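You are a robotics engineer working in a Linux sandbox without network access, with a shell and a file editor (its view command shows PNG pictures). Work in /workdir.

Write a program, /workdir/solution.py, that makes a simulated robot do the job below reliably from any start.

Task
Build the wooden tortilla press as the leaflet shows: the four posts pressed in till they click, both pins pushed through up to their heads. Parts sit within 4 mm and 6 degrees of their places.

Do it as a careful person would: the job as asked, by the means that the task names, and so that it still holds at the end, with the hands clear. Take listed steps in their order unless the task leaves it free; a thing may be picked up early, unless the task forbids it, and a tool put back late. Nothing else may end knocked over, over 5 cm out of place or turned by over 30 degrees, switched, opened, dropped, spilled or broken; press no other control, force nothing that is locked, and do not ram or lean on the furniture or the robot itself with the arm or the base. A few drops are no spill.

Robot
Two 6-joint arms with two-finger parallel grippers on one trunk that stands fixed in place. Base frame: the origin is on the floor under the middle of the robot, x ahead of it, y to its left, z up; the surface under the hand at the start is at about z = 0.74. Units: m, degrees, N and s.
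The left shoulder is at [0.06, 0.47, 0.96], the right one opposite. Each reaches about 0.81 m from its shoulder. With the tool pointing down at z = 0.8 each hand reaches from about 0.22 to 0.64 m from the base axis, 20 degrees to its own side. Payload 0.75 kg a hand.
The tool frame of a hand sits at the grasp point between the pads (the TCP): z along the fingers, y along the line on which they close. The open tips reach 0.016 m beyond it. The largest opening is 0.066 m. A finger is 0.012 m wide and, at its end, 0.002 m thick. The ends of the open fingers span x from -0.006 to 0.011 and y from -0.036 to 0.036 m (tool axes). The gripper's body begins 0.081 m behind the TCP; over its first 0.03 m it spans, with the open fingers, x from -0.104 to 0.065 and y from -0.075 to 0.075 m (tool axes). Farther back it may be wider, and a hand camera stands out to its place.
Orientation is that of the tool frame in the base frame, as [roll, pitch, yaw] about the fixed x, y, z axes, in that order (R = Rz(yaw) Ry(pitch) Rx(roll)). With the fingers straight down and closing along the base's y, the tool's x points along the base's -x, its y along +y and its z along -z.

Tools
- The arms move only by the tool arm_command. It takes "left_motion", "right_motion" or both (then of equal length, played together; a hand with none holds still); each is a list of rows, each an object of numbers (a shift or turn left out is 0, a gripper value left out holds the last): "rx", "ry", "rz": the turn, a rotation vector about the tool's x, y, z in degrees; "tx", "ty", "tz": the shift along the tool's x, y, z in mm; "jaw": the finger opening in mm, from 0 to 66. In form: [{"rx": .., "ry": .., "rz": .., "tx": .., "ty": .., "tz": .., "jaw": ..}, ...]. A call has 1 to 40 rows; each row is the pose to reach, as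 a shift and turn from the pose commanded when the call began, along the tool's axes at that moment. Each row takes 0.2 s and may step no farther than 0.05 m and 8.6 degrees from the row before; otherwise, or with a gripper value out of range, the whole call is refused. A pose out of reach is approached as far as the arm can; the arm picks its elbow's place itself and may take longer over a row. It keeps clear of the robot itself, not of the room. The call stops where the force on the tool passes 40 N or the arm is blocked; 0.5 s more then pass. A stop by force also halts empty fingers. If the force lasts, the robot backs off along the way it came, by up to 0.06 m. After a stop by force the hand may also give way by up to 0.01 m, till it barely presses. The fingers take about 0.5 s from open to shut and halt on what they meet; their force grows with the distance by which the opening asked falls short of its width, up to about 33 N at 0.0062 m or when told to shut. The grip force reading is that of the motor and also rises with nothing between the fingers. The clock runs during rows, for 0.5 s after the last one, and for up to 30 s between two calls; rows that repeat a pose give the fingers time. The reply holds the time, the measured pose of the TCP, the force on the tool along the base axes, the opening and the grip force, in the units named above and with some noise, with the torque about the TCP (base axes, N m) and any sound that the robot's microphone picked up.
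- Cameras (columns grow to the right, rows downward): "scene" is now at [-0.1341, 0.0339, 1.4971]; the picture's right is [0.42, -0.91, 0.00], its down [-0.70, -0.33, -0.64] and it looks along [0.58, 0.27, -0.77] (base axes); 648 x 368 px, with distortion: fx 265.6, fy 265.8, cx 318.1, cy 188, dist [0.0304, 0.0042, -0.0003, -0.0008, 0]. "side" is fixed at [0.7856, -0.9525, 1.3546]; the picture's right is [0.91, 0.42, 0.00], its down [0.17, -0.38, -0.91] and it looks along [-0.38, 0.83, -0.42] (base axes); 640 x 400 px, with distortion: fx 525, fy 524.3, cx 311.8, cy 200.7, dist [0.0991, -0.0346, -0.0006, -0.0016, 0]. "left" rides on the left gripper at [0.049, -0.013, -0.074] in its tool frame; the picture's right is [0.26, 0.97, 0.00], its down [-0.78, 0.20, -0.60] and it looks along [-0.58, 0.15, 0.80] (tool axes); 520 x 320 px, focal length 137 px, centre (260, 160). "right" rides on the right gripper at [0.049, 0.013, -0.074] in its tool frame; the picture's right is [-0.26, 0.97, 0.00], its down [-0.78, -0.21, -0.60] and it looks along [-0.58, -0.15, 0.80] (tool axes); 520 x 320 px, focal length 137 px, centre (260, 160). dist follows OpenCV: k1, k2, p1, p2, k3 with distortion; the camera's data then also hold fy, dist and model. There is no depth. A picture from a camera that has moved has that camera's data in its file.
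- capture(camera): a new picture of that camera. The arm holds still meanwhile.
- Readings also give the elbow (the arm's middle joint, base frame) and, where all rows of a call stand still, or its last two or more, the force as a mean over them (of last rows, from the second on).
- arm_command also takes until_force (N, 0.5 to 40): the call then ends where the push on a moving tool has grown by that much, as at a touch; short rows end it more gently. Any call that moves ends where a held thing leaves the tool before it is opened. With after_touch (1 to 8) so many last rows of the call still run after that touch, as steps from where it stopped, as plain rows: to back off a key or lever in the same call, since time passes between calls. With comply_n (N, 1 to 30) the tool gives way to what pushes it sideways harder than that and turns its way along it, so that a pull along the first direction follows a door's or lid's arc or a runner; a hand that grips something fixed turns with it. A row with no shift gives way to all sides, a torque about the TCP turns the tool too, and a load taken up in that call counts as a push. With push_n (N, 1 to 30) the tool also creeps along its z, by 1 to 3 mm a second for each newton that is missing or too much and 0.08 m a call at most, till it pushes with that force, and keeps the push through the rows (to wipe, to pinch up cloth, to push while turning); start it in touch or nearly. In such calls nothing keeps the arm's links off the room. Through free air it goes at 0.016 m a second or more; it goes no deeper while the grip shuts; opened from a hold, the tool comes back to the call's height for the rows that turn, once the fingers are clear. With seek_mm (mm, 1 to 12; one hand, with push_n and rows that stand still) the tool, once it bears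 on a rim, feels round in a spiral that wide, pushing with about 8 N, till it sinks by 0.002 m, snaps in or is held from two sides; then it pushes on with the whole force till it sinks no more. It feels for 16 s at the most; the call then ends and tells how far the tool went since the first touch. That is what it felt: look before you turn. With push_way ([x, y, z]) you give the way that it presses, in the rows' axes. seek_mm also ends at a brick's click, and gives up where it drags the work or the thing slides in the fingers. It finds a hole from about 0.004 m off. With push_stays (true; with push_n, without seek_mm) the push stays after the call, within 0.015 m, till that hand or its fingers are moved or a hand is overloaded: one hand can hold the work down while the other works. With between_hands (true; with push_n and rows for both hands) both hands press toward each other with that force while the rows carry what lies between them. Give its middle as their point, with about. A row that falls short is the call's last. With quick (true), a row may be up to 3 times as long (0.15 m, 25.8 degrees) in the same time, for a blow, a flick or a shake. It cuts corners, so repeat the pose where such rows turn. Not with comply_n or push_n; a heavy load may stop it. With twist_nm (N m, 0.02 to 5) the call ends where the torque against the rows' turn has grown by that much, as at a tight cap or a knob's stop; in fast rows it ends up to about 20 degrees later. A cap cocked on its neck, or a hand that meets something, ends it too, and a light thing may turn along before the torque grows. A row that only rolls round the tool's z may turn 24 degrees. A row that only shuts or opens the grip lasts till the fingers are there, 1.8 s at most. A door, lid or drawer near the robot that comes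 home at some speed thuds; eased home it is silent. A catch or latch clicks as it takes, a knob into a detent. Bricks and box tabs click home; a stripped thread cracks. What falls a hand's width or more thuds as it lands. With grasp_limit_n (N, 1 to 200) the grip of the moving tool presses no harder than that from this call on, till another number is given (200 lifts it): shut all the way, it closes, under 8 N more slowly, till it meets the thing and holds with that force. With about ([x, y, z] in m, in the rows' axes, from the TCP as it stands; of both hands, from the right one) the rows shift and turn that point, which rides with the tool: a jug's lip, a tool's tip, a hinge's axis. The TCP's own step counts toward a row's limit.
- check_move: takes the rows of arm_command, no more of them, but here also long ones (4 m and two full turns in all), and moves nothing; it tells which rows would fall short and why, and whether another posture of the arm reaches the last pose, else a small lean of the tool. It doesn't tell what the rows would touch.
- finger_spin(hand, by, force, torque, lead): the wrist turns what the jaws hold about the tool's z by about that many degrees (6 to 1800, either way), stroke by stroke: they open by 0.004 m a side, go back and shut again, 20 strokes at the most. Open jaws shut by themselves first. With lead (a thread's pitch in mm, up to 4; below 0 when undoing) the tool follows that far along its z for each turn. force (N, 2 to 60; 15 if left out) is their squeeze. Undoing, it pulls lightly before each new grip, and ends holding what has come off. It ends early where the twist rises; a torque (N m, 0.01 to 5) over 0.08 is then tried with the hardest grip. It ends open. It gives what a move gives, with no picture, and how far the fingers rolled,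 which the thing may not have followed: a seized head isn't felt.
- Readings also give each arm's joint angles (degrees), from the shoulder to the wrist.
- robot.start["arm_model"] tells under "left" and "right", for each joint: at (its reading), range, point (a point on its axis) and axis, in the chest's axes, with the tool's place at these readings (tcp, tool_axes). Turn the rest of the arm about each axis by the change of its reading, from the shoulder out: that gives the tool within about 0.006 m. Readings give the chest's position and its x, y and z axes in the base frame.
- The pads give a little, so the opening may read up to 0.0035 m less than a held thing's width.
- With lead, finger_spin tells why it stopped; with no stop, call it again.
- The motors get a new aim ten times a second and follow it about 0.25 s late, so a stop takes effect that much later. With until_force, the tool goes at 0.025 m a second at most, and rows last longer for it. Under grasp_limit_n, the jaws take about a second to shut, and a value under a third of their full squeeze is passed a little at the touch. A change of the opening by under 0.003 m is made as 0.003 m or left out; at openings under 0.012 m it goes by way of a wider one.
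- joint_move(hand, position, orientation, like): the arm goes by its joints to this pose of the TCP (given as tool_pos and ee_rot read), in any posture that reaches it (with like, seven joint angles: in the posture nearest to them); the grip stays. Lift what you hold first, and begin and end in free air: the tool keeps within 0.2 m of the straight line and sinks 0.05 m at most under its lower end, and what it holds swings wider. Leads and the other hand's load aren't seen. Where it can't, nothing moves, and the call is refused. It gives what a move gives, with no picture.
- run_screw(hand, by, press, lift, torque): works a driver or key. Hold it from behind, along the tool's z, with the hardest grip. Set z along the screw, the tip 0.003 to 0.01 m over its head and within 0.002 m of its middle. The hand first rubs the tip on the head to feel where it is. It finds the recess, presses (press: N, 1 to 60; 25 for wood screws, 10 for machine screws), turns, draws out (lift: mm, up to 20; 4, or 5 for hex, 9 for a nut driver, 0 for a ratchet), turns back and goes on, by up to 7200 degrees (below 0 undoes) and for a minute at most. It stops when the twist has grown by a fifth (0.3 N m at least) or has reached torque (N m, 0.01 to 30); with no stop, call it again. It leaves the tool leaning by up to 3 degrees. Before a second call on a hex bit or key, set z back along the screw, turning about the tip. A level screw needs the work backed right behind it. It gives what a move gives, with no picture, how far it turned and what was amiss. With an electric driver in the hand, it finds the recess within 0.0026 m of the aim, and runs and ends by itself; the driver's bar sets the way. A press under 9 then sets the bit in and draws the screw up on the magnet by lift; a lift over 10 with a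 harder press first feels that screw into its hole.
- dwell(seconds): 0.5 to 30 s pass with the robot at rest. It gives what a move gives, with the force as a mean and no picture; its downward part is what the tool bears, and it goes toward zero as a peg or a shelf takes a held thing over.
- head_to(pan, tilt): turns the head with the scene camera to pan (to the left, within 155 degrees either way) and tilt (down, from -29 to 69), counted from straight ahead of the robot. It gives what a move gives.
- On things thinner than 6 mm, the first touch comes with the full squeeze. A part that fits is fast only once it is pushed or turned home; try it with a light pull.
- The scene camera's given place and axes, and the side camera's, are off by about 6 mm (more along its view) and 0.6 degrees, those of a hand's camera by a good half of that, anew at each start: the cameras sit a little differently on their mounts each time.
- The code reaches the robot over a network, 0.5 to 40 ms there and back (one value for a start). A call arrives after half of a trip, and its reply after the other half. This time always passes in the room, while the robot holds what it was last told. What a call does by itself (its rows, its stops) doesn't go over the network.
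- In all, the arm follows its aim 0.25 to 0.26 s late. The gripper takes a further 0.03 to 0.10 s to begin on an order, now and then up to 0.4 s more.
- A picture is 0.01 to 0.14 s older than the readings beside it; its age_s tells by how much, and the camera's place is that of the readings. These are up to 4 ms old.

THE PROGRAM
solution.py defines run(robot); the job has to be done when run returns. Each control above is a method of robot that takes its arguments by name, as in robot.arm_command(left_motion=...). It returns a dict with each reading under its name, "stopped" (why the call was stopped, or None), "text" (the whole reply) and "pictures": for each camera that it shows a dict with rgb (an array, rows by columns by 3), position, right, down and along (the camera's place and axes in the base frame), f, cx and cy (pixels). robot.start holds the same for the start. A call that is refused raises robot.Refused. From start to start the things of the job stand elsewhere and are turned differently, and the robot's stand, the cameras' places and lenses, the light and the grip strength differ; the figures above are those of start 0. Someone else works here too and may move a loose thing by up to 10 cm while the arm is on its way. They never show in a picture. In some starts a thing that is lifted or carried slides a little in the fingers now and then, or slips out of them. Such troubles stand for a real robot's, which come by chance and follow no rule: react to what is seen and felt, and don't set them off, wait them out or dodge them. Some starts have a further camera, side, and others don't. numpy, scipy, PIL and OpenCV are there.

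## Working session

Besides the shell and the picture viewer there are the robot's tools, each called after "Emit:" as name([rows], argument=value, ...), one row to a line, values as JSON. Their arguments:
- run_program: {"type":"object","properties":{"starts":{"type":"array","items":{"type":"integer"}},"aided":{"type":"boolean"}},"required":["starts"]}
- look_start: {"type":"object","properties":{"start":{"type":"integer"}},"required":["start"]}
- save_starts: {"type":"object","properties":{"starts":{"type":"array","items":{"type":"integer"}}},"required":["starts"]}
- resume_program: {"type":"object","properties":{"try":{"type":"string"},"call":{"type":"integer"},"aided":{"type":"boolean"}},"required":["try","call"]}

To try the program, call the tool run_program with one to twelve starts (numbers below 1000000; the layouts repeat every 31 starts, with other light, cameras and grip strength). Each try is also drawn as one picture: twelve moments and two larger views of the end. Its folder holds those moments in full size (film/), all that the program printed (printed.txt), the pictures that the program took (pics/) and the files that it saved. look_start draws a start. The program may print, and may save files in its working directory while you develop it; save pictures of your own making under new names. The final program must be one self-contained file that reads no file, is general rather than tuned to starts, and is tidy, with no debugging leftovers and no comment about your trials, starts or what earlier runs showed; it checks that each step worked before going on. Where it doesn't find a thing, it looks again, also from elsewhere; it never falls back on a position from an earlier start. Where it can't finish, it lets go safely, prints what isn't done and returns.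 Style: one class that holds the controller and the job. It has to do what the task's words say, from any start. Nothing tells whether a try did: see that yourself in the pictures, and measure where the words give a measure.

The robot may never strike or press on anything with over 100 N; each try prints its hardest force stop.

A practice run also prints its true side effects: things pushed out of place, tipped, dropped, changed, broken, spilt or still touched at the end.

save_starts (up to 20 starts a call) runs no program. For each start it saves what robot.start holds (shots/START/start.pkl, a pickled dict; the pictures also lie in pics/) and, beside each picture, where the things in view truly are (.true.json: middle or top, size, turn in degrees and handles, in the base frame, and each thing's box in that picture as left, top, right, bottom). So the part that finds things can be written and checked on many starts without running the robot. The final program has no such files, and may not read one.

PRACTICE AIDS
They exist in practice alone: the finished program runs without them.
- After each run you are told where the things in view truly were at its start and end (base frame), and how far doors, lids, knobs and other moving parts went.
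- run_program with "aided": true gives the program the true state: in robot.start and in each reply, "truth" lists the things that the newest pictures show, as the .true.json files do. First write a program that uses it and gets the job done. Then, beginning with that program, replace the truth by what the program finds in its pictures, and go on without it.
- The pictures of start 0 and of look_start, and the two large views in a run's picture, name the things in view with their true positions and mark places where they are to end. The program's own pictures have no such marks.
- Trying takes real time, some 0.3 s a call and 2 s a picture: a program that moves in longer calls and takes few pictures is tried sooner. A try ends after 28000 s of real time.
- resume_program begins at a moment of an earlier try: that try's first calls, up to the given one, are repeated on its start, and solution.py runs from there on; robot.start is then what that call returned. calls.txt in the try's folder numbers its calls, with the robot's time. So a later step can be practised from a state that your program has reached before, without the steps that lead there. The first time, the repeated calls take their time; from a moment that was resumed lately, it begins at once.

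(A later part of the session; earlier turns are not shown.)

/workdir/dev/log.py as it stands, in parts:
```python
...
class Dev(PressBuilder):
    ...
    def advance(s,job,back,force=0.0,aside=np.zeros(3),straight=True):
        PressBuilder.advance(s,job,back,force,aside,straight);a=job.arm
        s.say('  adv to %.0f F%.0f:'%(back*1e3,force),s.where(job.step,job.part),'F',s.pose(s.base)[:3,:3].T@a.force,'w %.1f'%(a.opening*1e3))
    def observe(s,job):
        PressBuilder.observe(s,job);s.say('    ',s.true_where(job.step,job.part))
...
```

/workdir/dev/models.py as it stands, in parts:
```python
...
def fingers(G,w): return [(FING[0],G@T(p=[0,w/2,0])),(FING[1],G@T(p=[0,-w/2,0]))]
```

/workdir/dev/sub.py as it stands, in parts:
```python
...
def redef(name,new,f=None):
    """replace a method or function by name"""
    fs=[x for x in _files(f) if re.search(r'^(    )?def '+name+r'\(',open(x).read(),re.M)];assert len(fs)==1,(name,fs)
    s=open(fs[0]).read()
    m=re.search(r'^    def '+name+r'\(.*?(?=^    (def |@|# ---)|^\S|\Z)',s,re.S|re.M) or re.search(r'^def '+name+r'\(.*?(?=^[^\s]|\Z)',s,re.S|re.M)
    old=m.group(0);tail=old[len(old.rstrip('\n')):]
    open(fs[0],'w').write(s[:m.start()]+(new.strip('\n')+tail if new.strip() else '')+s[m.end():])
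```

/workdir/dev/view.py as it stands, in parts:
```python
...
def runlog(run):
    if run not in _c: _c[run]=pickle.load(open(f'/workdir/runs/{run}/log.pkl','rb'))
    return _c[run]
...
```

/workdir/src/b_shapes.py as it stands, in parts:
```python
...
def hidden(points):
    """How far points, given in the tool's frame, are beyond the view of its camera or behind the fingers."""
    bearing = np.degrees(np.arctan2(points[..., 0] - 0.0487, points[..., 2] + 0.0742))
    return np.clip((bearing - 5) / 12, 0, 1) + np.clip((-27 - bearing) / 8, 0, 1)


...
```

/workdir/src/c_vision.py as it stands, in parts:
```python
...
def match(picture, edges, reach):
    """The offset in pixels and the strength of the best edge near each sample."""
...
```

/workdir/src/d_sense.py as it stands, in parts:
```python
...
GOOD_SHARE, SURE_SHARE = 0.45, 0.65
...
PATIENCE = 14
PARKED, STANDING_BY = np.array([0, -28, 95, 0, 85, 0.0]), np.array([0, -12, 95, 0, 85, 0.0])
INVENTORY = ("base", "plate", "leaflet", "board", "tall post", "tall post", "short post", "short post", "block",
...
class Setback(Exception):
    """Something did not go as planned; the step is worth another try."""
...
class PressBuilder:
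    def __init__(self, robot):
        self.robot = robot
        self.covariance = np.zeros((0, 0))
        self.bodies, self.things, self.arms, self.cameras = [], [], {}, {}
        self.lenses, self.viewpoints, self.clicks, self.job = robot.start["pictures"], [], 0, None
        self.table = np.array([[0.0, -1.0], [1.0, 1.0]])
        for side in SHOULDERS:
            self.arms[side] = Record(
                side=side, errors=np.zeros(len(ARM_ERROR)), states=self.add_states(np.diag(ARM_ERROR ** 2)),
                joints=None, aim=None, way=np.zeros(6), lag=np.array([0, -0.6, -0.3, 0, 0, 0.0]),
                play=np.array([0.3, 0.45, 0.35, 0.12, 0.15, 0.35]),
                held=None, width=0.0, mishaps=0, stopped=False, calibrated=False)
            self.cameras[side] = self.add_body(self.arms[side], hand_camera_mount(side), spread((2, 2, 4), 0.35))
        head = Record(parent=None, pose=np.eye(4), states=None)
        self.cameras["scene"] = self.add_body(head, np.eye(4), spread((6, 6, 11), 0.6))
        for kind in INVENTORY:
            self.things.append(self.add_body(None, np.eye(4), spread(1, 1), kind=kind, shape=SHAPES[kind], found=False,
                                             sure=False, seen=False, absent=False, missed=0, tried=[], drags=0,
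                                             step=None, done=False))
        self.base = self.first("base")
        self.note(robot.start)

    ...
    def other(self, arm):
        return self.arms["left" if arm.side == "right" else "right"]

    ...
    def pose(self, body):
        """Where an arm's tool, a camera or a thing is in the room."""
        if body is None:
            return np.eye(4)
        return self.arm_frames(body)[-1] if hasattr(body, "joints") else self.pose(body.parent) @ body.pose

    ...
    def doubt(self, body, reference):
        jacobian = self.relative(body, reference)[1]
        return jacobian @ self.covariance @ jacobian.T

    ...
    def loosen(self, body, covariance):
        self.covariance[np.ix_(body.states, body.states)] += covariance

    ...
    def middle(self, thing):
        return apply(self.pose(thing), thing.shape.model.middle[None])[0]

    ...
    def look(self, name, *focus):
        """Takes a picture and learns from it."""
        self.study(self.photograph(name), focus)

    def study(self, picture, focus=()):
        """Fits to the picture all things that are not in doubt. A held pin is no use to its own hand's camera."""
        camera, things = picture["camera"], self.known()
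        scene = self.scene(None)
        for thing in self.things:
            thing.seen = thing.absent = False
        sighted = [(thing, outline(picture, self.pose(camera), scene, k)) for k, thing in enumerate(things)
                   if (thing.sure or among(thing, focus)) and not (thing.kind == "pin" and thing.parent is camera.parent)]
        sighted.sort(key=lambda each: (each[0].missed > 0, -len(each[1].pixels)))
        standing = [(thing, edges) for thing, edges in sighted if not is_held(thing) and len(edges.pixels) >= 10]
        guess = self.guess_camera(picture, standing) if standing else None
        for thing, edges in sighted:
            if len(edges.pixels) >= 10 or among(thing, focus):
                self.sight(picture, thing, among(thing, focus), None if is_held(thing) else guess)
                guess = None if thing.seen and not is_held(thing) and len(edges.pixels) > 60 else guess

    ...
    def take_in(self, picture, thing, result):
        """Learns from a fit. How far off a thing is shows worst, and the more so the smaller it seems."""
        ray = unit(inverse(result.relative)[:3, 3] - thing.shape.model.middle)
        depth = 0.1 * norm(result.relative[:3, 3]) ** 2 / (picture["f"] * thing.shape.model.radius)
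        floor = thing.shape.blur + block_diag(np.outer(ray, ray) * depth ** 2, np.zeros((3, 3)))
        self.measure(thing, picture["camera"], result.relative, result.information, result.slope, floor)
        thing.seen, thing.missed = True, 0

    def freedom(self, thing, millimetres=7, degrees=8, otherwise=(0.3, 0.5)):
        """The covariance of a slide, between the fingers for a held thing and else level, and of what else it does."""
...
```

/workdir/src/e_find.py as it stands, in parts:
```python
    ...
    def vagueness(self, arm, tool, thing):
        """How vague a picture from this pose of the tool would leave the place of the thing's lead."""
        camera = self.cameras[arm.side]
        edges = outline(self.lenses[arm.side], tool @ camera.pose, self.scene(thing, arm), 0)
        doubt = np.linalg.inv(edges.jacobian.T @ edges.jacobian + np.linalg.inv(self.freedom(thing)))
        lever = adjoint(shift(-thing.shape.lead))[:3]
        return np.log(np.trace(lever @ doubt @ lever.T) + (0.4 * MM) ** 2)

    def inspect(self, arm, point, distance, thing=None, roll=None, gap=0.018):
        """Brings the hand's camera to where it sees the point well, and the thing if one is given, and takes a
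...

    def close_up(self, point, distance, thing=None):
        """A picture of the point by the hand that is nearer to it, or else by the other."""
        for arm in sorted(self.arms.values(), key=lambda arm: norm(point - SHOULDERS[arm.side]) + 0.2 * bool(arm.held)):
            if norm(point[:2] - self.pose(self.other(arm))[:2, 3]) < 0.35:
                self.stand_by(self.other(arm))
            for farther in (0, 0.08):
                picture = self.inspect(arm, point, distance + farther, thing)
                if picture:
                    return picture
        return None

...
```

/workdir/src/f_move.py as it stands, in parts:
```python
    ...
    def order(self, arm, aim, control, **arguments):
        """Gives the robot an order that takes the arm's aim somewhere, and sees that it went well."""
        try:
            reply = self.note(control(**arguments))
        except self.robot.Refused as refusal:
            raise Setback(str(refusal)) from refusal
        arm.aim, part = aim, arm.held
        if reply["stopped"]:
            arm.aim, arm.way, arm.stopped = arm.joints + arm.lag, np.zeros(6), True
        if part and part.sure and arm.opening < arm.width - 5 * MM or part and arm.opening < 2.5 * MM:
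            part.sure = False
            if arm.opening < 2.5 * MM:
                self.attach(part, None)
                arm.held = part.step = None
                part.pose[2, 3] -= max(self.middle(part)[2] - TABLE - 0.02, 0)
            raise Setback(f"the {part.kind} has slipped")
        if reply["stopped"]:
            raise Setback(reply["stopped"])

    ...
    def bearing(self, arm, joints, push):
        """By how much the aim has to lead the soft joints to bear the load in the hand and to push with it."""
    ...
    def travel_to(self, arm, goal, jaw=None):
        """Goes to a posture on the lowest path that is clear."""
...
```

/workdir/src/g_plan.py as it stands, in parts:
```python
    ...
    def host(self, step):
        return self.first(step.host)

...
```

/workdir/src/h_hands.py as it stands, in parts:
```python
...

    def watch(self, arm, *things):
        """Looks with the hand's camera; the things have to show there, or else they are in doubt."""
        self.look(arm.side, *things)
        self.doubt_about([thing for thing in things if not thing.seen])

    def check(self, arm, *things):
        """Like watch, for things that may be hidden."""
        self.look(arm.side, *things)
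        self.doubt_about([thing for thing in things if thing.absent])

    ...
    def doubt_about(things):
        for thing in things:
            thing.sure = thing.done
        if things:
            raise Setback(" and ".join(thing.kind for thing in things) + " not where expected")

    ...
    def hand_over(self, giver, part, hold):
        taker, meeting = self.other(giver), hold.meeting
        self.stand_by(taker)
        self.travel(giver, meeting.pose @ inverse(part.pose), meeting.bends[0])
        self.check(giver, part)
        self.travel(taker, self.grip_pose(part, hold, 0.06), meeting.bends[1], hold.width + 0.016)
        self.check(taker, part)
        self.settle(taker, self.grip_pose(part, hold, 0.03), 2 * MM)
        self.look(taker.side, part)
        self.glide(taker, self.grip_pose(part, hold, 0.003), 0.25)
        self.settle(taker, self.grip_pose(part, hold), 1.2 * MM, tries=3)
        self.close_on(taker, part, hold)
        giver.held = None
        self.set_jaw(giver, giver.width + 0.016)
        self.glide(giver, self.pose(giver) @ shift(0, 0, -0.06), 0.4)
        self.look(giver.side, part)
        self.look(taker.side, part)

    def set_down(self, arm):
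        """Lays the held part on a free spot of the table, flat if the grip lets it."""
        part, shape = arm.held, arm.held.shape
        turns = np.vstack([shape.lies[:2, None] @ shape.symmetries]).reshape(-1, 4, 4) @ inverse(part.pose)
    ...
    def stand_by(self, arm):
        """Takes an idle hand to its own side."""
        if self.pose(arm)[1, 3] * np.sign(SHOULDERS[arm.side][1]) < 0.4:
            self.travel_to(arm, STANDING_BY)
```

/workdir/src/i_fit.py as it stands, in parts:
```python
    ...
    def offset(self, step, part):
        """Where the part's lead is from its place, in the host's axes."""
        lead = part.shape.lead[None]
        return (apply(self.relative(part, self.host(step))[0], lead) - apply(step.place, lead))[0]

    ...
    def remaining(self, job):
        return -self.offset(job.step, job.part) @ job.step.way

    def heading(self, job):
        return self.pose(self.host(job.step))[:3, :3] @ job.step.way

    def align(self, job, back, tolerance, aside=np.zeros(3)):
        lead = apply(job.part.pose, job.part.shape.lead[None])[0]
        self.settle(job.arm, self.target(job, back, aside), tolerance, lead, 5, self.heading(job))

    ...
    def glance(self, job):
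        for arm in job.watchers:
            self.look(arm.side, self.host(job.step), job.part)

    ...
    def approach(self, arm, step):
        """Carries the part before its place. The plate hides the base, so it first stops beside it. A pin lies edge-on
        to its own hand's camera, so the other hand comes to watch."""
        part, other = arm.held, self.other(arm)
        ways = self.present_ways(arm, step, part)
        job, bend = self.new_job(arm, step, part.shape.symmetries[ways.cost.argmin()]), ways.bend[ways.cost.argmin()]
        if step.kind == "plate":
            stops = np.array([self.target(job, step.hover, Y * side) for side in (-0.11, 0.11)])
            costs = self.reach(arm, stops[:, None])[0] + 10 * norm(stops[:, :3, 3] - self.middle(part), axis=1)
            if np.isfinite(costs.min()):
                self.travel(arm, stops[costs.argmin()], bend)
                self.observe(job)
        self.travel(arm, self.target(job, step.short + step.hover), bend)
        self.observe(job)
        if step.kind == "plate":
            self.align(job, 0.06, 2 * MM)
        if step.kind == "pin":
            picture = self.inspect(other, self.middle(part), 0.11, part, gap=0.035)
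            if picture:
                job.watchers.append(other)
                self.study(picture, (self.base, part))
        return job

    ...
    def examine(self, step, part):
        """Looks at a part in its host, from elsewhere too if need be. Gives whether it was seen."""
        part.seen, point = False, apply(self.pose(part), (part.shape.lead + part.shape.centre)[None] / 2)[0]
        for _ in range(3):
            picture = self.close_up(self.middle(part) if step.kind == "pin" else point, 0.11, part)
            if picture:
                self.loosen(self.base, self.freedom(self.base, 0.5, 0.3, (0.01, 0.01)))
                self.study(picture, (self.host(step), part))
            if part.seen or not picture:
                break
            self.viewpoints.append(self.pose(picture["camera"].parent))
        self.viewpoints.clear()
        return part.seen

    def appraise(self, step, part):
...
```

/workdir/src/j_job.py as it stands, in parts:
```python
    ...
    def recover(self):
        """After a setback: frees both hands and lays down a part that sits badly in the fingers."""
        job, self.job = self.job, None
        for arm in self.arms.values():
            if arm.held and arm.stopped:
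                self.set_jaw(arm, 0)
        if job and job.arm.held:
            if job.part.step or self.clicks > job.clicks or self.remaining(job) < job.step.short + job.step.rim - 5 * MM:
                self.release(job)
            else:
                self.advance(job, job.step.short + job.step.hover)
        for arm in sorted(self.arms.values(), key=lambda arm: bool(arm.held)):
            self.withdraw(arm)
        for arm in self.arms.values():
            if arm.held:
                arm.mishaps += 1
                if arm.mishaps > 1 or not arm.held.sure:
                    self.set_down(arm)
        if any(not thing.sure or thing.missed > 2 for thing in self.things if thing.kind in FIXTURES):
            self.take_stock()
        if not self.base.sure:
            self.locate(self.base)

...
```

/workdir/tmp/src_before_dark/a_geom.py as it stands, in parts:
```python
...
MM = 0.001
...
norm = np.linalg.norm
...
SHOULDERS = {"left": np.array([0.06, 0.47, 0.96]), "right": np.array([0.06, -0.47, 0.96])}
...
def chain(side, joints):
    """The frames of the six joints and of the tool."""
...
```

View /workdir/tmp/m.png

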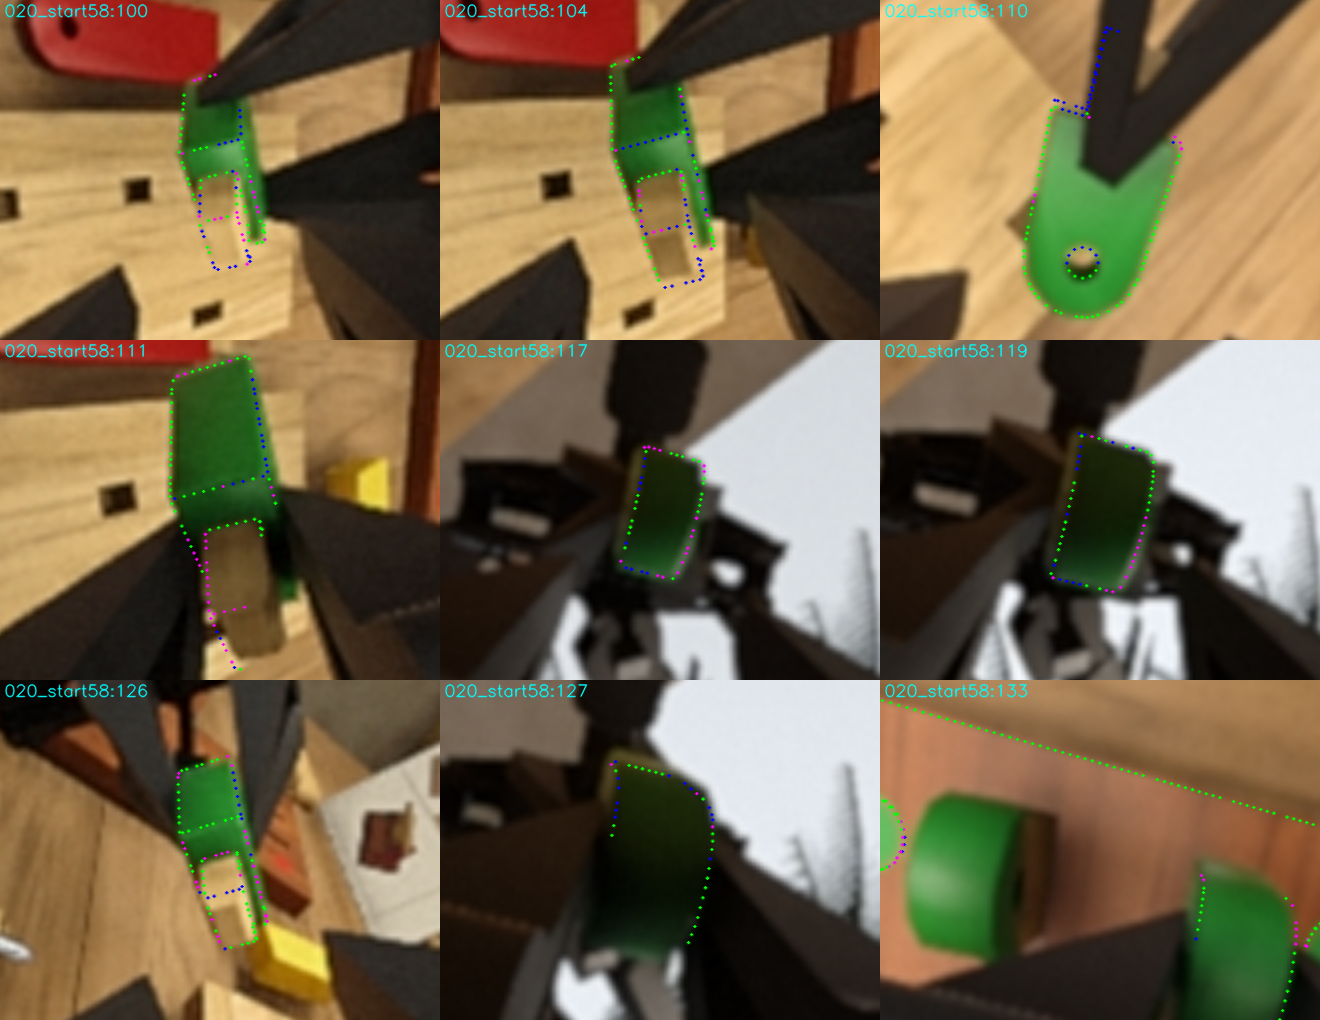

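```bash
cd /workdir; sed -n '/ATTEMPT top plate/,/ATTEMPT pin of the plate/p' runs/020_start57/log.txt | cut -c1-220 | head -60; grep -h '\*[a-z_]*:0\.[0-9]*/[0-9]*([0-9.]*mm' runs/019_*/log.txt runs/020_*/log.txt | grep -o '\*[a-z_]*:0\.[0-9]*/[0-9]*([0-9.]*mm [0-9.]*d)' | sed 's/[*:/()]/ /g; s/mm//; s/d *$//' | awk '$4>4 || $5>5' | sort | head -120 | column -c 200
```

```text
246   399 ATTEMPT top plate
246   399 pick plate left
248   402   look left *plate:0.48/233(16.0mm 0.5d)
250   404   look left *plate:0.48/254(9.2mm 0.4d)
254   408   close: miss [ 0.7 -0.1 -0.3  0.1  0.4 -0.1] grip at [-10.   0.  43.] z [ 0.  0. -1.] w 0.03 cost 3.6
255   409   closed 29.7 28.8
257   411   look left *plate:0.49/234(4.9mm 0.0d)
257   411 approach left top plate
259   414   look left *plate:0.35/211(0.1mm 0.3d)[34mm 1d] *base:1.00/43(0.4mm 0.1d)
259   414 SETBACK plate not where expected @ carry_out > approach > observe > observe > check > doubt_about
259   414 ATTEMPT top plate
259   414 recover
259   414 withdraw right
261   416 withdraw left
263   418 set_down left
268   428 locate plate
268   428 confirm plate
270   431   look left 
270   431   detect plate 0.96 [379.9 421.7 763. ] [7mm 0d]
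270   431 pick plate left
272   437   look left *plate:0.96/262(1.2mm 0.1d)
274   439   look left *plate:0.99/262(0.8mm 0.1d)
277   442   close: miss [-0.4 -0.1 -0.3 -0.3 -0.1 -0.2] grip at [-2.  0. 43.] z [ 0.  0. -1.] w 0.03 cost 3.6
278   442   closed 29.7 29.0
280   444   look left *plate:0.83/208(1.0mm 0.5d)
280   444 approach left top plate
282   449   look left *plate:0.90/239(0.3mm 0.5d) *base:none[5mm 1d]
282   449      mid est [ -15.5 -110.9  131. ] true [ -14.5 -111.2  131. ] yaw 0 tilt 1 base [0.401, 0.195] -170.0
284   452   look left *plate:0.96/240(0.4mm 0.6d) *base:none[5mm 1d]
284   452      mid est [-13.9   0.7 133.1] true [-13.1   0.3 134. ] yaw 0 tilt 0 base [0.401, 0.195] -170.0
285   453 enter left
287   454   look left *plate:0.96/241(0.1mm 0.1d) *base:none[5mm 1d]
287   454      mid est [-17.1  -1.   61.2] true [-16.5  -1.2  62. ] yaw 0 tilt 0 base [0.401, 0.195] -170.0
289   457   adv to 24 F0: off [-0.3  0.7 23.1] rot [ 0.1 -0.1  0. ] F [-0.1  0.3 -2.6] w 29.7
290   457   look left *plate:0.96/237(0.1mm 0.1d) *base:none[5mm 1d]
290   457 lower left
293   459   look left *plate:0.98/218(0.1mm 0.1d) *base:0.93/16(0.1mm 0.1d)
293   459      mid est [-15.1  -0.4  24.1] true [-15.3  -0.3  25. ] yaw 0 tilt 0 base [0.401, 0.195] -170.0
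294   460   adv to -2 F0: off [ 0.5 -0.3 -0.7] rot [-0.2 -0.  -0.1] F [ 1.9 -2.  -0. ] w 29.7
294   460 release left
299   467   look left *plate:0.91/376(1.3mm 0.6d) *base:0.95/190(0.8mm 0.2d)
299   467 appraised top plate True off [ 0.3  0.2 -0.8] rot [-0.2 -0.2 -0.3] mid est [-15.4  -0.3  22.4] true [-15.3  -0.3  23. ] yaw 0 tilt 0 base [0.401, 0.195] -170.0
299   467 ATTEMPT pin of the platebash: column: command not found
```

```bash
cd /workdir; cat > dev/jumps.py <<'E'
import sys,glob,re,collections
import numpy as np
S=collections.defaultdict(list)
for run in sys.argv[1:]:
  for d in sorted(glob.glob(f'/workdir/runs/{run}_start*')):
    ctx=''
    for l in open(d+'/log.txt'):
        w=l.split()
        if len(w)>2 and w[2] in('pick','hand_over','approach','enter','press','lower','slide','regrip','release','drag'): ctx=w[2]
        if len(w)>2 and w[2]=='close:': ctx+='+'
        for k,s,n,a,b in re.findall(r'\*(\w+):([\d.]+)/(\d+)\(([\d.]+)mm ([\d.]+)d\)',l):
            S[ctx,k].append(float(s))
            if float(a)>4 or float(b)>5 : print(d.split('/')[-1],w[0],ctx,k,s,n,a,b)
for k,v in sorted(S.items()): print(k,len(v),np.percentile(v,[0,2,10,50]).round(2))
E
./py dev/jumps.py 019 020
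```

```text
019_start10 206 approach tall_post 0.88 65 7.9 0.4
019_start10 448 approach pin 0.90 51 2.8 6.3
019_start10 598 slide base 0.88 66 8.8 1.4
019_start10 600 slide base 0.89 67 10.2 0.8
019_start10 602 slide base 0.93 69 9.6 0.5
019_start10 604 slide base 0.89 69 9.0 0.7
019_start10 606 slide base 0.92 69 9.8 0.5
019_start10 608 slide base 0.89 74 11.4 0.4
019_start10 610 slide base 0.92 69 8.5 0.6
019_start11 403 release lever 0.91 340 6.1 0.9
019_start12 217 pick+ tall_post 0.92 151 11.3 1.0
019_start12 442 enter lever 0.88 140 8.8 5.4
019_start13 107 hand_over+ short_post 0.92 40 4.7 4.2
019_start13 160 enter tall_post 0.75 71 5.2 4.2
019_start13 199 hand_over+ tall_post 0.86 104 1.0 6.2
019_start13 203 hand_over tall_post 0.83 134 1.5 5.3
019_start2 43 drag short_post 0.80 192 6.8 1.2
019_start3 93 hand_over+ short_post 0.90 90 5.2 3.1
019_start3 94 hand_over+ short_post 0.92 58 4.8 2.7
019_start6 127 hand_over short_post 0.83 44 6.8 0.6
019_start6 135 hand_over+ short_post 0.69 100 5.0 1.8
019_start6 136 hand_over+ short_post 0.79 48 4.4 5.2
019_start6 239 hand_over tall_post 0.97 60 4.7 1.3
019_start6 249 hand_over+ tall_post 0.66 148 4.4 3.1
019_start6 293 enter plate 0.91 262 2.8 5.3
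019_start6 586 slide base 0.89 106 8.3 2.8
019_start6 590 slide base 0.82 106 7.2 2.5
019_start6 592 slide base 0.57 109 5.8 1.8
019_start6 594 slide base 0.88 109 8.2 2.9
019_start6 596 slide base 0.84 107 4.7 2.0
020_start45 359 enter lever 0.86 150 9.0 5.4
020_start46 131 hand_over short_post 0.87 119 5.2 1.3
020_start47 445 regrip pin 0.76 71 12.6 1.4
020_start47 454 slide base 0.97 232 9.0 0.9
020_start54 251 enter plate 0.90 229 4.2 0.7
020_start54 394 release lever 0.89 331 5.1 1.6
020_start55 204 approach tall_post 0.88 62 6.2 2.2
020_start56 255 hand_over+ tall_post 0.79 175 4.6 3.0
020_start56 394 approach block 0.96 128 2.7 7.7
020_start57 248 pick plate 0.48 233 16.0 0.5
020_start57 250 pick plate 0.48 254 9.2 0.4
020_start57 257 pick+ plate 0.49 234 4.9 0.0
020_start57 419 release lever 0.86 347 4.3 1.7
020_start57 485 slide base 0.97 203 5.2 1.1
020_start58 190 regrip short_post 0.68 46 11.2 5.2
020_start58 561 pick short_post 0.60 45 7.9 12.4
020_start58 571 pick+ short_post 0.77 30 5.0 1.4
020_start58 595 release short_post 0.54 58 5.4 2.3
('approach', 'base') 180 [0.62 0.77 0.86 0.95]
('approach', 'block') 22 [0.77 0.78 0.84 0.94]
('approach', 'lever') 22 [0.75 0.75 0.77 0.88]
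('approach', 'pin') 11 [0.62 0.64 0.71 0.84]
('approach', 'plate') 69 [0.35 0.8  0.85 0.95]
('approach', 'short_post') 50 [0.6  0.6  0.71 0.81]
('approach', 'tall_post') 46 [0.49 0.5  0.66 0.78]
('drag', 'block') 4 [0.69 0.7  0.74 0.89]
('drag', 'short_post') 25 [0.01 0.02 0.67 0.88]
('drag', 'tall_post') 14 [0.77 0.78 0.8  0.88]
('enter', 'base') 416 [0.62 0.77 0.85 0.94]
('enter', 'block') 47 [0.77 0.79 0.83 0.96]
('enter', 'lever') 49 [0.78 0.8  0.82 0.89]
('enter', 'pin') 33 [0.62 0.63 0.68 0.85]
('enter', 'plate') 95 [0.82 0.84 0.87 0.95]
('enter', 'short_post') 123 [0.49 0.59 0.68 0.83]
('enter', 'tall_post') 96 [0.53 0.64 0.74 0.83]
('hand_over', 'block') 21 [0.61 0.61 0.63 0.83]
('hand_over', 'lever') 6 [0.8  0.8  0.81 0.86]
('hand_over', 'pin') 6 [0.71 0.71 0.72 0.76]
('hand_over', 'short_post') 180 [0.47 0.54 0.68 0.78]
('hand_over', 'tall_post') 156 [0.62 0.66 0.75 0.85]
('hand_over+', 'block') 14 [0.53 0.56 0.67 0.88]
('hand_over+', 'lever') 4 [0.71 0.71 0.73 0.81]
('hand_over+', 'pin') 3 [0.63 0.64 0.66 0.76]
('hand_over+', 'short_post') 120 [0.52 0.59 0.66 0.81]
('hand_over+', 'tall_post') 104 [0.54 0.63 0.71 0.84]
('lower', 'base') 25 [0.87 0.87 0.88 0.96]
('lower', 'lever') 26 [0.81 0.83 0.86 0.93]
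('lower', 'plate') 26 [0.85 0.85 0.86 0.93]
('pick', 'block') 44 [0.68 0.71 0.77 0.93]
('pick', 'lever') 46 [0.82 0.83 0.87 0.93]
('pick', 'pin') 90 [0.62 0.74 0.8  0.91]
('pick', 'plate') 48 [0.48 0.48 0.86 0.96]
('pick', 'short_post') 105 [0.12 0.15 0.77 0.89]
('pick', 'tall_post') 92 [0.78 0.83 0.88 0.97]
('pick+', 'block') 22 [0.68 0.71 0.82 0.91]
('pick+', 'lever') 22 [0.68 0.68 0.72 0.85]
('pick+', 'plate') 24 [0.49 0.62 0.83 0.9 ]
('pick+', 'short_post') 49 [0.61 0.62 0.68 0.76]
('pick+', 'tall_post') 46 [0.74 0.82 0.86 0.9 ]
('regrip', 'lever') 4 [0.95 0.95 0.95 0.96]
('regrip', 'pin') 122 [0.56 0.64 0.76 0.86]
('regrip', 'short_post') 4 [0.54 0.55 0.57 0.66]
('regrip+', 'base') 3 [0.84 0.84 0.86 0.94]
('regrip+', 'pin') 3 [0.75 0.75 0.77 0.85]
('release', 'base') 258 [0.63 0.77 0.86 0.94]
('release', 'block') 22 [0.71 0.72 0.77 0.88]
('release', 'lever') 24 [0.78 0.79 0.82 0.89]
('release', 'pin') 112 [0.65 0.68 0.77 0.91]
('release', 'plate') 45 [0.76 0.76 0.77 0.89]
('release', 'short_post') 53 [0.15 0.24 0.64 0.87]
('release', 'tall_post') 46 [0.68 0.69 0.85 0.89]
('slide', 'base') 435 [0.57 0.71 0.81 0.92]
('slide', 'pin') 19 [0.62 0.64 0.67 0.72]
```

```bash
cd /workdir; cp -r src tmp/src_020; cat > tmp/ed.py <<'E'
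from dev.sub import *
# 1. a row that falls short
sub('''        arm.aim, part = aim, arm.held
        if reply["stopped"]:
''','''        arm.aim, part = aim, arm.held
        stopped = reply["stopped"] or "out of reach" in reply["text"] and "the arm fell short of its path"
        if stopped:
''')
sub('''        if reply["stopped"]:
            raise Setback(reply["stopped"])''','''        if stopped:
            raise Setback(stopped)''')
# 8. a poor fit before gripping
sub('''        """Looks with the hand's camera; the things have to show there, or else they are in doubt."""
        self.look(arm.side, *things)
        self.doubt_about([thing for thing in things if not thing.seen])
''','''        """Looks with the hand's camera. The part has to show well, the less so the more often it has been tried."""
        self.look(arm.side, part)
        if part.seen < max(SURE_SHARE - 0.05 * (len(part.tried) + part.drags), GOOD_SHARE):
            self.doubt_about([part])
''')
sub('def watch(self, arm, *things):','def watch(self, arm, part):')
sub('''"""Like watch, for things that may be hidden."""''','''"""Looks with the hand's camera at things that may be hidden; they must not be plainly absent."""''')
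sub('thing.seen, thing.missed = True, 0','thing.seen, thing.missed = result.share, 0')
sub('''            thing.seen = thing.absent = False
''','''            thing.seen, thing.absent = 0, False
''')
sub('sure=False, seen=False, absent','sure=False, seen=0, absent')
sub('part.seen, point = False, apply','part.seen, point = 0, apply')
sub('''        self.viewpoints.clear()
        return part.seen
''','''        self.viewpoints.clear()
        return part.seen > 0
''')
# 4. side look after a handover
sub('''        self.look(giver.side, part)
        self.look(taker.side, part)
''','''        self.look(giver.side, part)
        self.look(taker.side, part)
        if part.kind != "pin" and self.vagueness(taker, self.pose(taker), part) > 2 * np.log(0.9 * MM):
            self.loosen(part, self.freedom(part, 0.7, 2))
            self.spot(giver, part)
''')
sub('''    def close_up(self, point''','''    def spot(self, arm, part, *more):
        """Looks at the part in the other hand from where it shows best. Gives whether the arm could get there."""
        picture = self.inspect(arm, self.middle(part), 0.11, part, gap=0.035)
        if picture:
            self.study(picture, (part, *more))
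        return bool(picture)

    def close_up(self, point''')
sub('''        if step.kind == "pin":
            picture = self.inspect(other, self.middle(part), 0.11, part, gap=0.035)
            if picture:
                job.watchers.append(other)
                self.study(picture, (self.base, part))
''','''        if step.kind == "pin" and self.spot(other, part, self.base):
            job.watchers.append(other)
''')
E
./py tmp/ed.py; ./mk
cat > tmp/a.py <<'E'
from dev.view import *
import re
for d in sorted(glob.glob('runs/020_start*')):
    run=d.split('/')[1];L=runlog(run);out=[]
    lines=open(d+'/log.txt').read().split('\n')
    for i,l in enumerate(lines):
        if re.match(r' *\d+ +\d+ enter ',l):
            n=int(l.split()[0])
            if n in L['snaps']:
                b=top(run,n)
                a=[a for a in b.arms.values() if a.held][0]
                if a.held.kind!='pin': out.append('%s %.1f'%(a.held.kind[:5],np.exp(b.vagueness(a,b.pose(a),a.held)/2)*1e3))
    print(run,out)
E
./py tmp/a.py
```

```text
020_start38 ['short 1.0', 'short 0.9', 'tall  0.8', 'tall  1.1', 'block 1.1', 'lever 1.1']
020_start45 ['short 0.9', 'short 1.0', 'tall  0.7', 'tall  0.8', 'block 0.8', 'lever 1.5']
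020_start46 ['short 0.7', 'short 1.0', 'tall  0.8', 'tall  0.8', 'block 0.6', 'lever 0.5']
020_start47 ['short 0.8', 'short 0.8', 'tall  0.7', 'tall  0.5', 'block 0.8', 'lever 1.1']
020_start53 ['short 4.3', 'short 0.7', 'short 0.7', 'tall  0.7', 'tall  0.5']
020_start54 ['short 0.9', 'short 0.7', 'tall  0.9', 'tall  1.1', 'block 0.8', 'lever 1.5']
020_start55 ['short 2.5', 'short 0.8', 'tall  0.7', 'tall  0.5', 'block 0.7', 'lever 1.5']
020_start56 ['short 0.8', 'short 0.9', 'tall  0.7', 'tall  0.5', 'block 0.6', 'lever 1.4']
020_start57 ['short 0.7', 'short 0.6', 'tall  0.6', 'tall  0.9', 'block 0.5', 'lever 1.5']
020_start58 ['short 0.8', 'short 3.9', 'short 2.5']
020_start60 ['short 0.9', 'short 0.9', 'tall  0.8', 'tall  0.5', 'block 0.6', 'lever 1.1']
020_start61 ['short 0.9', 'short 1.0', 'tall  0.7', 'tall  0.8', 'block 0.7', 'lever 0.6']
```

```bash
cd /workdir; cat > tmp/ed.py <<'E'
from dev.sub import *
sub('''        if part.kind != "pin" and self.vagueness(taker, self.pose(taker), part) > 2 * np.log(0.9 * MM):
            self.loosen(part, self.freedom(part, 0.7, 2))
            self.spot(giver, part)
''','''        if self.blind(taker):
            self.loosen(part, self.freedom(part, 0.7, 2))
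            self.spot(giver, part)

    def blind(self, arm):
        """Whether the hand's own camera can't tell how the part sits in the fingers."""
        return arm.held.kind == "pin" or self.vagueness(arm, self.pose(arm), arm.held) > 2 * np.log(1.7 * MM)

    def show(self, arm):
        """Holds the part out to the other hand's camera, for it may have turned in the fingers."""
        self.stand_by(self.other(arm))
        self.travel_to(arm, SHOWING * [np.sign(SHOULDERS[arm.side][1]), 1, 1, 1, 1, 1])
        self.loosen(arm.held, self.freedom(arm.held, 2, 5))
        if self.spot(self.other(arm), arm.held) and not arm.held.seen:
            self.doubt_about([arm.held])
''')
sub('''PARKED, STANDING_BY = np.array([0, -28, 95, 0, 85, 0.0]), np.array([0, -12, 95, 0, 85, 0.0])''',
'''PARKED, STANDING_BY, SHOWING = np.array([[0, -28, 95, 0, 85, 0], [0, -12, 95, 0, 85, 0], [-52, 18, 88, 0, 64, 0.0]])''')
sub('''        if step.kind == "pin" and self.spot(other, part, self.base):''','''        if self.blind(arm) and self.spot(other, part, self.host(step)):''')
sub('''        """Carries the part before its place. The plate hides the base, so it first stops beside it. A pin lies edge-on
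        to its own hand's camera, so the other hand comes to watch."""''','''        """Carries the part before its place. The plate hides the base, so it first stops beside it. Where the hand's
        own camera is no help, the other hand comes to watch."""''')
sub('''                if arm.mishaps > 1 or not arm.held.sure:
                    self.set_down(arm)
''','''                if arm.mishaps > 1 or not arm.held.sure:
                    self.set_down(arm)
                elif self.blind(arm):
                    self.show(arm)
''')
redef('enter','''
    def feel(self, job, aside):
        """Goes on at the rim in strokes so short that a part which lands on it does not turn in the fingers. Gives
        whether the lead got past."""
        arm, rim = job.arm, job.step.short + job.step.rim
        bent = arm.joints + self.bearing(arm, arm.joints, self.heading(job)) - self.bearing(arm, arm.joints, 0 * Z)
        give = (chain(arm.side, bent)[-1] - chain(arm.side, arm.joints)[-1])[:3, 3] @ self.heading(job)
        stroke, left = np.clip(8 * give, 3 * MM, 6 * MM), rim
        for n in range(3):
            self.advance(job, min(left, rim) - stroke, min(n, 1), aside)
            left, before = self.remaining(job), left
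            if left < rim - 5 * MM or left > min(before - MM * (n > 0), rim - 0.3 * stroke * (stroke > 4 * MM)):
                break
        if left < rim - 3.5 * MM:
            self.glance(job)
        return max(left + 0.5 * MM, self.remaining(job)) < rim - 3 * MM

    def enter(self, job):
        """Feeds the part's lead past the rim. Where it lands on the rim it is drawn back, and tried where the hole
        is then likeliest to be."""
        step, rim = job.step, job.step.short + job.step.rim
        spots = np.array(np.meshgrid(*[np.linspace(-3, 3, 31)] * 2)).reshape(2, -1).T @ [X, np.cross(step.way, X)]
        catch = np.exp(-(norm(spots[:, None] - spots, axis=2) / 0.7) ** 4)
        chance, drift, spots = (1 + norm(spots, axis=1) ** 2) ** -2.2, np.zeros(3), spots * step.probe
        for _ in range(6 if self.blind(job.arm) and len(job.watchers) + job.arm.mishaps < 2 else 12):
            aside = spots[(catch @ chance).argmax()] - 0.7 * drift
            self.align(job, rim + 8 * MM, 2.5 * MM, aside)
            self.observe(job)
            self.align(job, rim + 4 * MM, 1.1 * MM, aside)
            if self.feel(job, aside):
                return
            landed = self.offset(step, job.part) * (1 - np.abs(step.way))
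            drift = (drift + landed - aside) / 2
            for place, trust in ((landed, 0.75), (aside, 0.3)):
                chance *= 1 - trust * catch[norm(spots - place, axis=1).argmin()]
            self.advance(job, rim + 8 * MM, 0, aside)
            self.loosen(job.part, self.freedom(job.part, 0.3, 1))
        raise Setback(f"the {step.name} does not go in")
''')
E
./py tmp/ed.py; ./mk
cat > tmp/a.py <<'E'
from dev.view import *
import re
for s in SHOULDERS: print(chain(s,SHOWING*[np.sign(SHOULDERS[s][1]),1,1,1,1,1])[-1].round(2).tolist())
for d in sorted(glob.glob('runs/020_start*')):
    run=d.split('/')[1];L=runlog(run);out=[]
    lines=open(d+'/log.txt').read().split('\n')
    for i,l in enumerate(lines):
        if re.match(r' *\d+ +\d+ enter ',l):
            n=int(l.split()[0])
            if n in L['snaps']:
                self=b=top(run,n);job=b.job;arm=job.arm
                bent = arm.joints + self.bearing(arm, arm.joints, self.heading(job)) - self.bearing(arm, arm.joints, 0 * Z)
                give = (chain(arm.side, bent)[-1] - chain(arm.side, arm.joints)[-1])[:3, 3] @ self.heading(job)
                f=[x for x in lines[i:i+14] if 'adv to' in x][0]
                out.append('%s %.2f'%(arm.held.kind[:5],give*1e3))
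    print(run,out)
E
./py tmp/a.py
```

```text
[[-0.61, 0.79, 0.11, 0.35], [0.78, 0.62, -0.14, 0.1], [-0.17, 0.0, -0.98, 0.95], [0.0, 0.0, 0.0, 1.0]]
[[-0.61, -0.79, 0.11, 0.35], [-0.78, 0.62, 0.14, -0.1], [-0.17, 0.0, -0.98, 0.95], [0.0, 0.0, 0.0, 1.0]]Traceback (most recent call last):
  File "/workdir/tmp/a.py", line 11, in <module>
    self=b=top(run,n);job=b.job;arm=job.arm
                                    ^^^^^^^
AttributeError: 'NoneType' object has no attribute 'arm'
```

```bash
cd /workdir; sed -i 's/self=b=top(run,n);job=b.job;arm=job.arm/self=b=top(run,n);arm=[a for a in b.arms.values() if a.held][0];job=b.new_job(arm,b.left_to_do()[0],np.eye(4))/' tmp/a.py; ./py tmp/a.py; grep -h -A1 -E "adv to (10|6|24|21|72) F0" runs/020_start{54,56,57,45}/log.txt | grep "adv to" | cut -c1-130 | head -70
```

```text
[[-0.61, 0.79, 0.11, 0.35], [0.78, 0.62, -0.14, 0.1], [-0.17, 0.0, -0.98, 0.95], [0.0, 0.0, 0.0, 1.0]]
[[-0.61, -0.79, 0.11, 0.35], [-0.78, 0.62, 0.14, -0.1], [-0.17, 0.0, -0.98, 0.95], [0.0, 0.0, 0.0, 1.0]]
020_start38 ['short 1.00', 'short 0.86', 'tall  2.05', 'tall  1.59', 'pin 4.20', 'block 2.92', 'lever 1.55', 'pin 8.45']
020_start45 ['short 0.83', 'short 0.97', 'tall  1.54', 'tall  1.61', 'pin 3.32', 'block 2.23', 'lever 1.46', 'pin 8.45']
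020_start46 ['short 0.72', 'short 0.86', 'tall  1.30', 'tall  1.44', 'pin 2.61', 'block 1.45', 'lever 1.28', 'pin 7.26']
020_start47 ['short 0.89', 'short 1.04', 'tall  1.60', 'tall  1.70', 'pin 4.43', 'block 2.18', 'lever 1.59', 'pin 7.47']
020_start53 ['short 2.17', 'short 3.66', 'short 3.65', 'tall  1.35', 'tall  1.14', 'pin 4.78']
020_start54 ['short 0.78', 'short 0.93', 'tall  1.30', 'tall  1.44', 'pin 2.64', 'block 1.68', 'lever 1.24', 'pin 10.57']
020_start55 ['short 0.61', 'short 0.44', 'tall  1.08', 'tall  0.98', 'pin 2.73', 'block 1.10', 'lever 0.94', 'pin 6.01']
020_start56 ['short 2.00', 'short 1.68', 'tall  1.27', 'tall  1.06', 'pin 7.24', 'block 3.57', 'lever 1.26', 'pin 3.32']
020_start57 ['short 1.26', 'short 1.42', 'tall  0.78', 'tall  0.97', 'pin 5.85', 'block 1.49', 'lever 0.92', 'pin 2.76']
020_start58 ['short 0.50', 'short 0.52', 'short 0.50']
020_start60 ['short 0.82', 'short 0.99', 'tall  1.25', 'tall  1.42', 'pin 2.71', 'block 1.08', 'lever 1.26', 'pin 5.64']
020_start61 ['short 0.86', 'short 1.03', 'tall  1.38', 'tall  1.52', 'pin 2.64', 'block 1.29', 'lever 1.42', 'pin 9.12']
 76   155   adv to 10 F0: off [-0.2  0.7 10.5] rot [-0.1 -0.2  0.2] F [-0.1  0.7  1.6] w 14.6
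 77   156   adv to 7 F1: off [-0.1  0.3  6.9] rot [ 0.  -0.2  0.2] F [-0.3  1.4  0.9] w 14.6
128   230   adv to 10 F0: off [0.2 0.1 9.6] rot [ 0.2  0.  -0.2] F [0.8 1.6 1.5] w 29.1
175   303   adv to 10 F0: off [ 0.1  0.3 10.3] rot [ 0.1 -0.1 -0.1] F [0.7 0.4 2.2] w 14.6
176   304   adv to 7 F1: off [-0.2 -0.1  7.1] rot [ 0.2 -0.1 -0.1] F [-0.1  2.   1.2] w 14.6
225   374   adv to 10 F0: off [ 1.2 -0.9 10.4] rot [-0.1 -0.1 -0. ] F [0.5 0.8 2.2] w 14.6
226   375   adv to 7 F1: off [ 0.5 -0.8  6.2] rot [-0.  -0.  -0.1] F [0.8 0.5 1.9] w 14.6
255   410   adv to 24 F0: off [ 0.2 -0.2 24.7] rot [ 0.  -0.2  0.2] F [ 0.1  0.2 -2.7] w 29.7
256   411   adv to 21 F1: off [ 0.7 -0.8 19.6] rot [-0.2 -0.3  0.1] F [-0.9  2.  -2.9] w 29.7
285   457   adv to 72 F0: off [  0.4 -72.    0.3] rot [-0. -0. -0.] F [-1.8 -2.5  0.9] w 6.7
357   552   adv to 6 F0: off [-0.2  0.2  8.4] rot [0.  0.1 0.3] F [ 0.6 -1.4  4.2] w 29.1
358   553   adv to 3 F1: off [-0.2 -0.4  1.6] rot [-0.2 -0.   0.3] F [0.3 1.1 0.6] w 29.1
384   586   adv to 21 F0: off [-0.1  0.2 21.2] rot [ 0.3 -0.  -0. ] F [1.2 0.7 0.4] w 29.4
385   587   adv to 18 F1: off [-1.6 -1.1 15.3] rot [ 0.1  0.3 -0.7] F [-0.4 -0.5 -0.1] w 29.4
415   626   adv to 72 F0: off [ -0.4 -78.   -1.6] rot [-0.5 -0.1  0.3] F [ 9.7 -6.8  1. ] w 6.7
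416   627   adv to 86 F0: off [  0.4 -84.9  -5.2] rot [-0.2 -0.3  0.3] F [-8.9  4.6 -2.3] w 6.7
424   633   adv to 72 F0: off [  0.3 -71.9   1.6] rot [-0.1 -0.2  0.1] F [ 7.9 -5.3 -1. ] w 6.7
453   666   adv to 6 F0: off [ 0.  -6.  -0.2] rot [0.1 0.1 0. ] F [-4.6 -3.  -0.3] w 17.9
 77   150   adv to 10 F0: off [-0.7  1.   7.6] rot [ 0.1  0.2 -0.3] F [1.4 0.2 1.5] w 14.4
160   281   adv to 10 F0: off [ 0.   0.3 11. ] rot [-0.2  0.  -0.2] F [ 0.4 -0.5  1.2] w 14.4
161   282   adv to 7 F1: off [-0.2  0.5  6.9] rot [0.2 0.2 0.1] F [5.  2.9 1.5] w 14.4
204   350   adv to 10 F0: off [ 0.   0.6 11.3] rot [0.1 0.1 0.2] F [0.3 0.1 1. ] w 14.0
205   351   adv to 7 F1: off [-0.1  0.3  7.4] rot [0.  0.2 0.2] F [ 0.  -0.1  2. ] w 14.0
267   450   adv to 10 F0: off [-0.1  0.5  9.9] rot [ 0.1 -0.1  0.1] F [-0.2 -1.2  1. ] w 28.8
299   487   adv to 24 F0: off [-0.5 -0.4 26.8] rot [-0.2  0.2 -0. ] F [ 0.9  0.5 -2.7] w 29.6
300   488   adv to 21 F1: off [ 0.5  1.3 21. ] rot [-0.2 -0.4 -0.1] F [ 0.7  1.2 -2.9] w 29.6
338   544   adv to 72 F0: off [ -0.5 -72.4   1.2] rot [-0.   0.   0.1] F [ 4.  -4.2 -2.3] w 6.4
339   545   adv to 69 F1: off [ -0.  -68.9   0.6] rot [0.1 0.  0.4] F [-0. -4. -3.] w 6.4
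371   583   adv to 10 F0: off [  0.2 -11.3  -0.1] rot [ 0.2 -0.2 -0.1] F [ 6.3 -7.4 -2.4] w 17.6
397   628   adv to 6 F0: off [-1.   0.2  3.9] rot [ 0.4  0.2 -0.2] F [-2.4  2.2  1.9] w 28.8
423   664   adv to 21 F0: off [ 0.6 -0.4 23. ] rot [-0.3  0.  -0. ] F [-0.4 -0.1  2. ] w 29.2
424   665   adv to 18 F1: off [-0.5 -0.4 17.8] rot [ 0.1  0.4 -0.1] F [-0.7  0.1  1.2] w 29.2
458   705   adv to 72 F0: off [  0.2 -73.3  -0.3] rot [-0.1  0.  -0.1] F [-3.2 -5.7 -1.7] w 6.4
459   706   adv to 69 F1: off [ -0.5 -65.6  -0.5] rot [ 0.8 -0.1  0.1] F [-2.8 -7.5 -3.3] w 6.4
 73   143   adv to 10 F0: off [-0.   0.9 11.5] rot [-0.1  0.1 -0.1] F [-0.7 -0.2  1.5] w 14.2
 74   144   adv to 7 F1: off [0.2 0.1 7.1] rot [-0.1  0.  -0.3] F [-0.5  1.2  0.9] w 14.2
144   258   adv to 10 F0: off [-0.5  0.4 10.7] rot [0.2 0.  0. ] F [-0.5  0.2  1.4] w 29.0
145   259   adv to 7 F1: off [-0.2  0.3  7.2] rot [0.2 0.  0. ] F [-0.7  0.8  1.3] w 29.0
190   328   adv to 10 F0: off [-0.3  0.5 10. ] rot [0.2 0.2 0.1] F [-0.2  1.   1.9] w 14.4
238   392   adv to 10 F0: off [-0.9  0.3 11.4] rot [0.1 0.1 0.1] F [ 0.  -0.5  2. ] w 14.6
239   393   adv to 7 F1: off [-0.1  0.6  7.4] rot [ 0.1 -0.  -0.2] F [-1.   0.6  0.7] w 14.6
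289   457   adv to 24 F0: off [-0.3  0.7 23.1] rot [ 0.1 -0.1  0. ] F [-0.1  0.3 -2.6] w 29.7
315   495   adv to 72 F0: off [ -0.1 -71.6   0.6] rot [ 0.1 -0.1 -0.1] F [ 3.8 -3.2  0.4] w 6.7
341   522   adv to 6 F0: off [ 0.1 -6.4  0. ] rot [-0.   0.1 -0.1] F [ 4.4 -2.7  0.7] w 17.6
381   584   adv to 6 F0: off [-0.9  0.2 11.4] rot [0.  0.2 0.1] F [-2.1 -0.8  9. ] w 29.0
382   585   adv to 20 F0: off [-0.  -0.5 18.9] rot [-0.1 -0.  -0.1] F [-0.1 -0.4 -2.7] w 29.0
385   588   adv to 6 F0: off [1.3 0.  6.6] rot [0.2 0.  0.1] F [-0.4  0.8  1.6] w 29.0
386   589   adv to 3 F1: off [ 0.8 -0.   2.5] rot [-0.1  0.1 -0.2] F [ 2.5 -2.6  1.5] w 29.0
409   616   adv to 21 F0: off [-0.5  0.1 21.8] rot [-0.1 -0.   0. ] F [-0.6  0.3  1. ] w 29.2
410   616   adv to 18 F1: off [-1.1 -0.8 16.7] rot [ 0.   0.5 -0.2] F [-0.5  0.7  0.9] w 29.2
461   684   adv to 72 F0: off [ -0.  -71.6   0.4] rot [-0.2 -0.  -0.1] F [ 2.1 -2.8 -0.1] w 6.7
482   707   adv to 24 F0: off [ -0.  -27.   -0.6] rot [-0.3 -0.1  0. ] F [ 2.8 -8.1  6.3] w 17.6
 75   156   adv to 10 F0: off [ 0.   0.3 10.9] rot [ 0.3 -0.  -0.2] F [-0.3  0.6  2.2] w 14.6
 76   157   adv to 7 F1: off [ 0.3 -0.2  6.9] rot [-0.2 -0.   0.3] F [-2.3 -2.2  1.3] w 14.6
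139   253   adv to 10 F0: off [ 0.1  0.3 10.5] rot [-0.  0. -0.] F [1.3 1.1 1.7] w 14.6
140   254   adv to 7 F1: off [-0.2  0.1  6. ] rot [ 0.   0.1 -0. ] F [1.7 1.  0.9] w 14.6
184   327   adv to 10 F0: off [-0.2 -0.3  9.8] rot [-0.2 -0.2 -0.1] F [-0.2  0.1  2.3] w 14.3
224   379   adv to 10 F0: off [-0.5  0.5 10.4] rot [ 0.1  0.2 -0.4] F [-1.3 -0.7  1. ] w 14.3
225   380   adv to 7 F1: off [-0.2  0.   6.5] rot [-0.1  0.1 -0.1] F [0.2 1.  0.8] w 14.3
253   415   adv to 24 F0: off [ 0.7  0.5 24.9] rot [ 0.1 -0.   0. ] F [ 0.2  0.3 -2.6] w 29.7
254   416   adv to 21 F1: off [ 0.7 -0.3 20.7] rot [-0.2 -0.   0. ] F [ 0.1 -0.8 -2.4] w 29.7
279   455   adv to 72 F0: off [  0.6 -73.    0. ] rot [-0.2  0.1 -0.1] F [-2.5 -3.   0.2] w 17.4
280   456   adv to 69 F1: off [  0.5 -65.7   1.1] rot [ 0.4 -0.2 -0. ] F [-3.  -2.9  1.4] w 17.4
331   524   adv to 6 F0: off [-0.2  0.5  4.9] rot [ 0.   0.  -0.1] F [-2.   1.2  1.5] w 29.1
357   559   adv to 21 F0: off [-0.5  0.9 21.7] rot [ 0.2 -0.1  0. ] F [-0.7  0.   2.3] w 29.1
358   560   adv to 18 F1: off [-0.9  0.5 18. ] rot [ 0.   0.2 -0.1] F [-0.7  0.1  3.2] w 29.1
365   567   adv to 21 F0: off [ 0.8  0.3 22.6] rot [ 0.  -0.2 -0.1] F [0.8 1.1 0.9] w 29.1
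366   568   adv to 18 F1: off [-0.9 -0.3 17.5] rot [0.  0.4 0. ] F [-0.   0.3  0.7] w 29.1
397   604   adv to 72 F0: off [ -0.8 -77.8  -2.2] rot [-0.2 -0.4  0.4] F [ 5.3 -5.5  0.4] w 6.4
398   605   adv to 86 F0: off [  1.3 -85.9  -4.4] rot [-0.2 -0.6 -0.1] F [-5.6  2.9 -2.3] w 6.4
```

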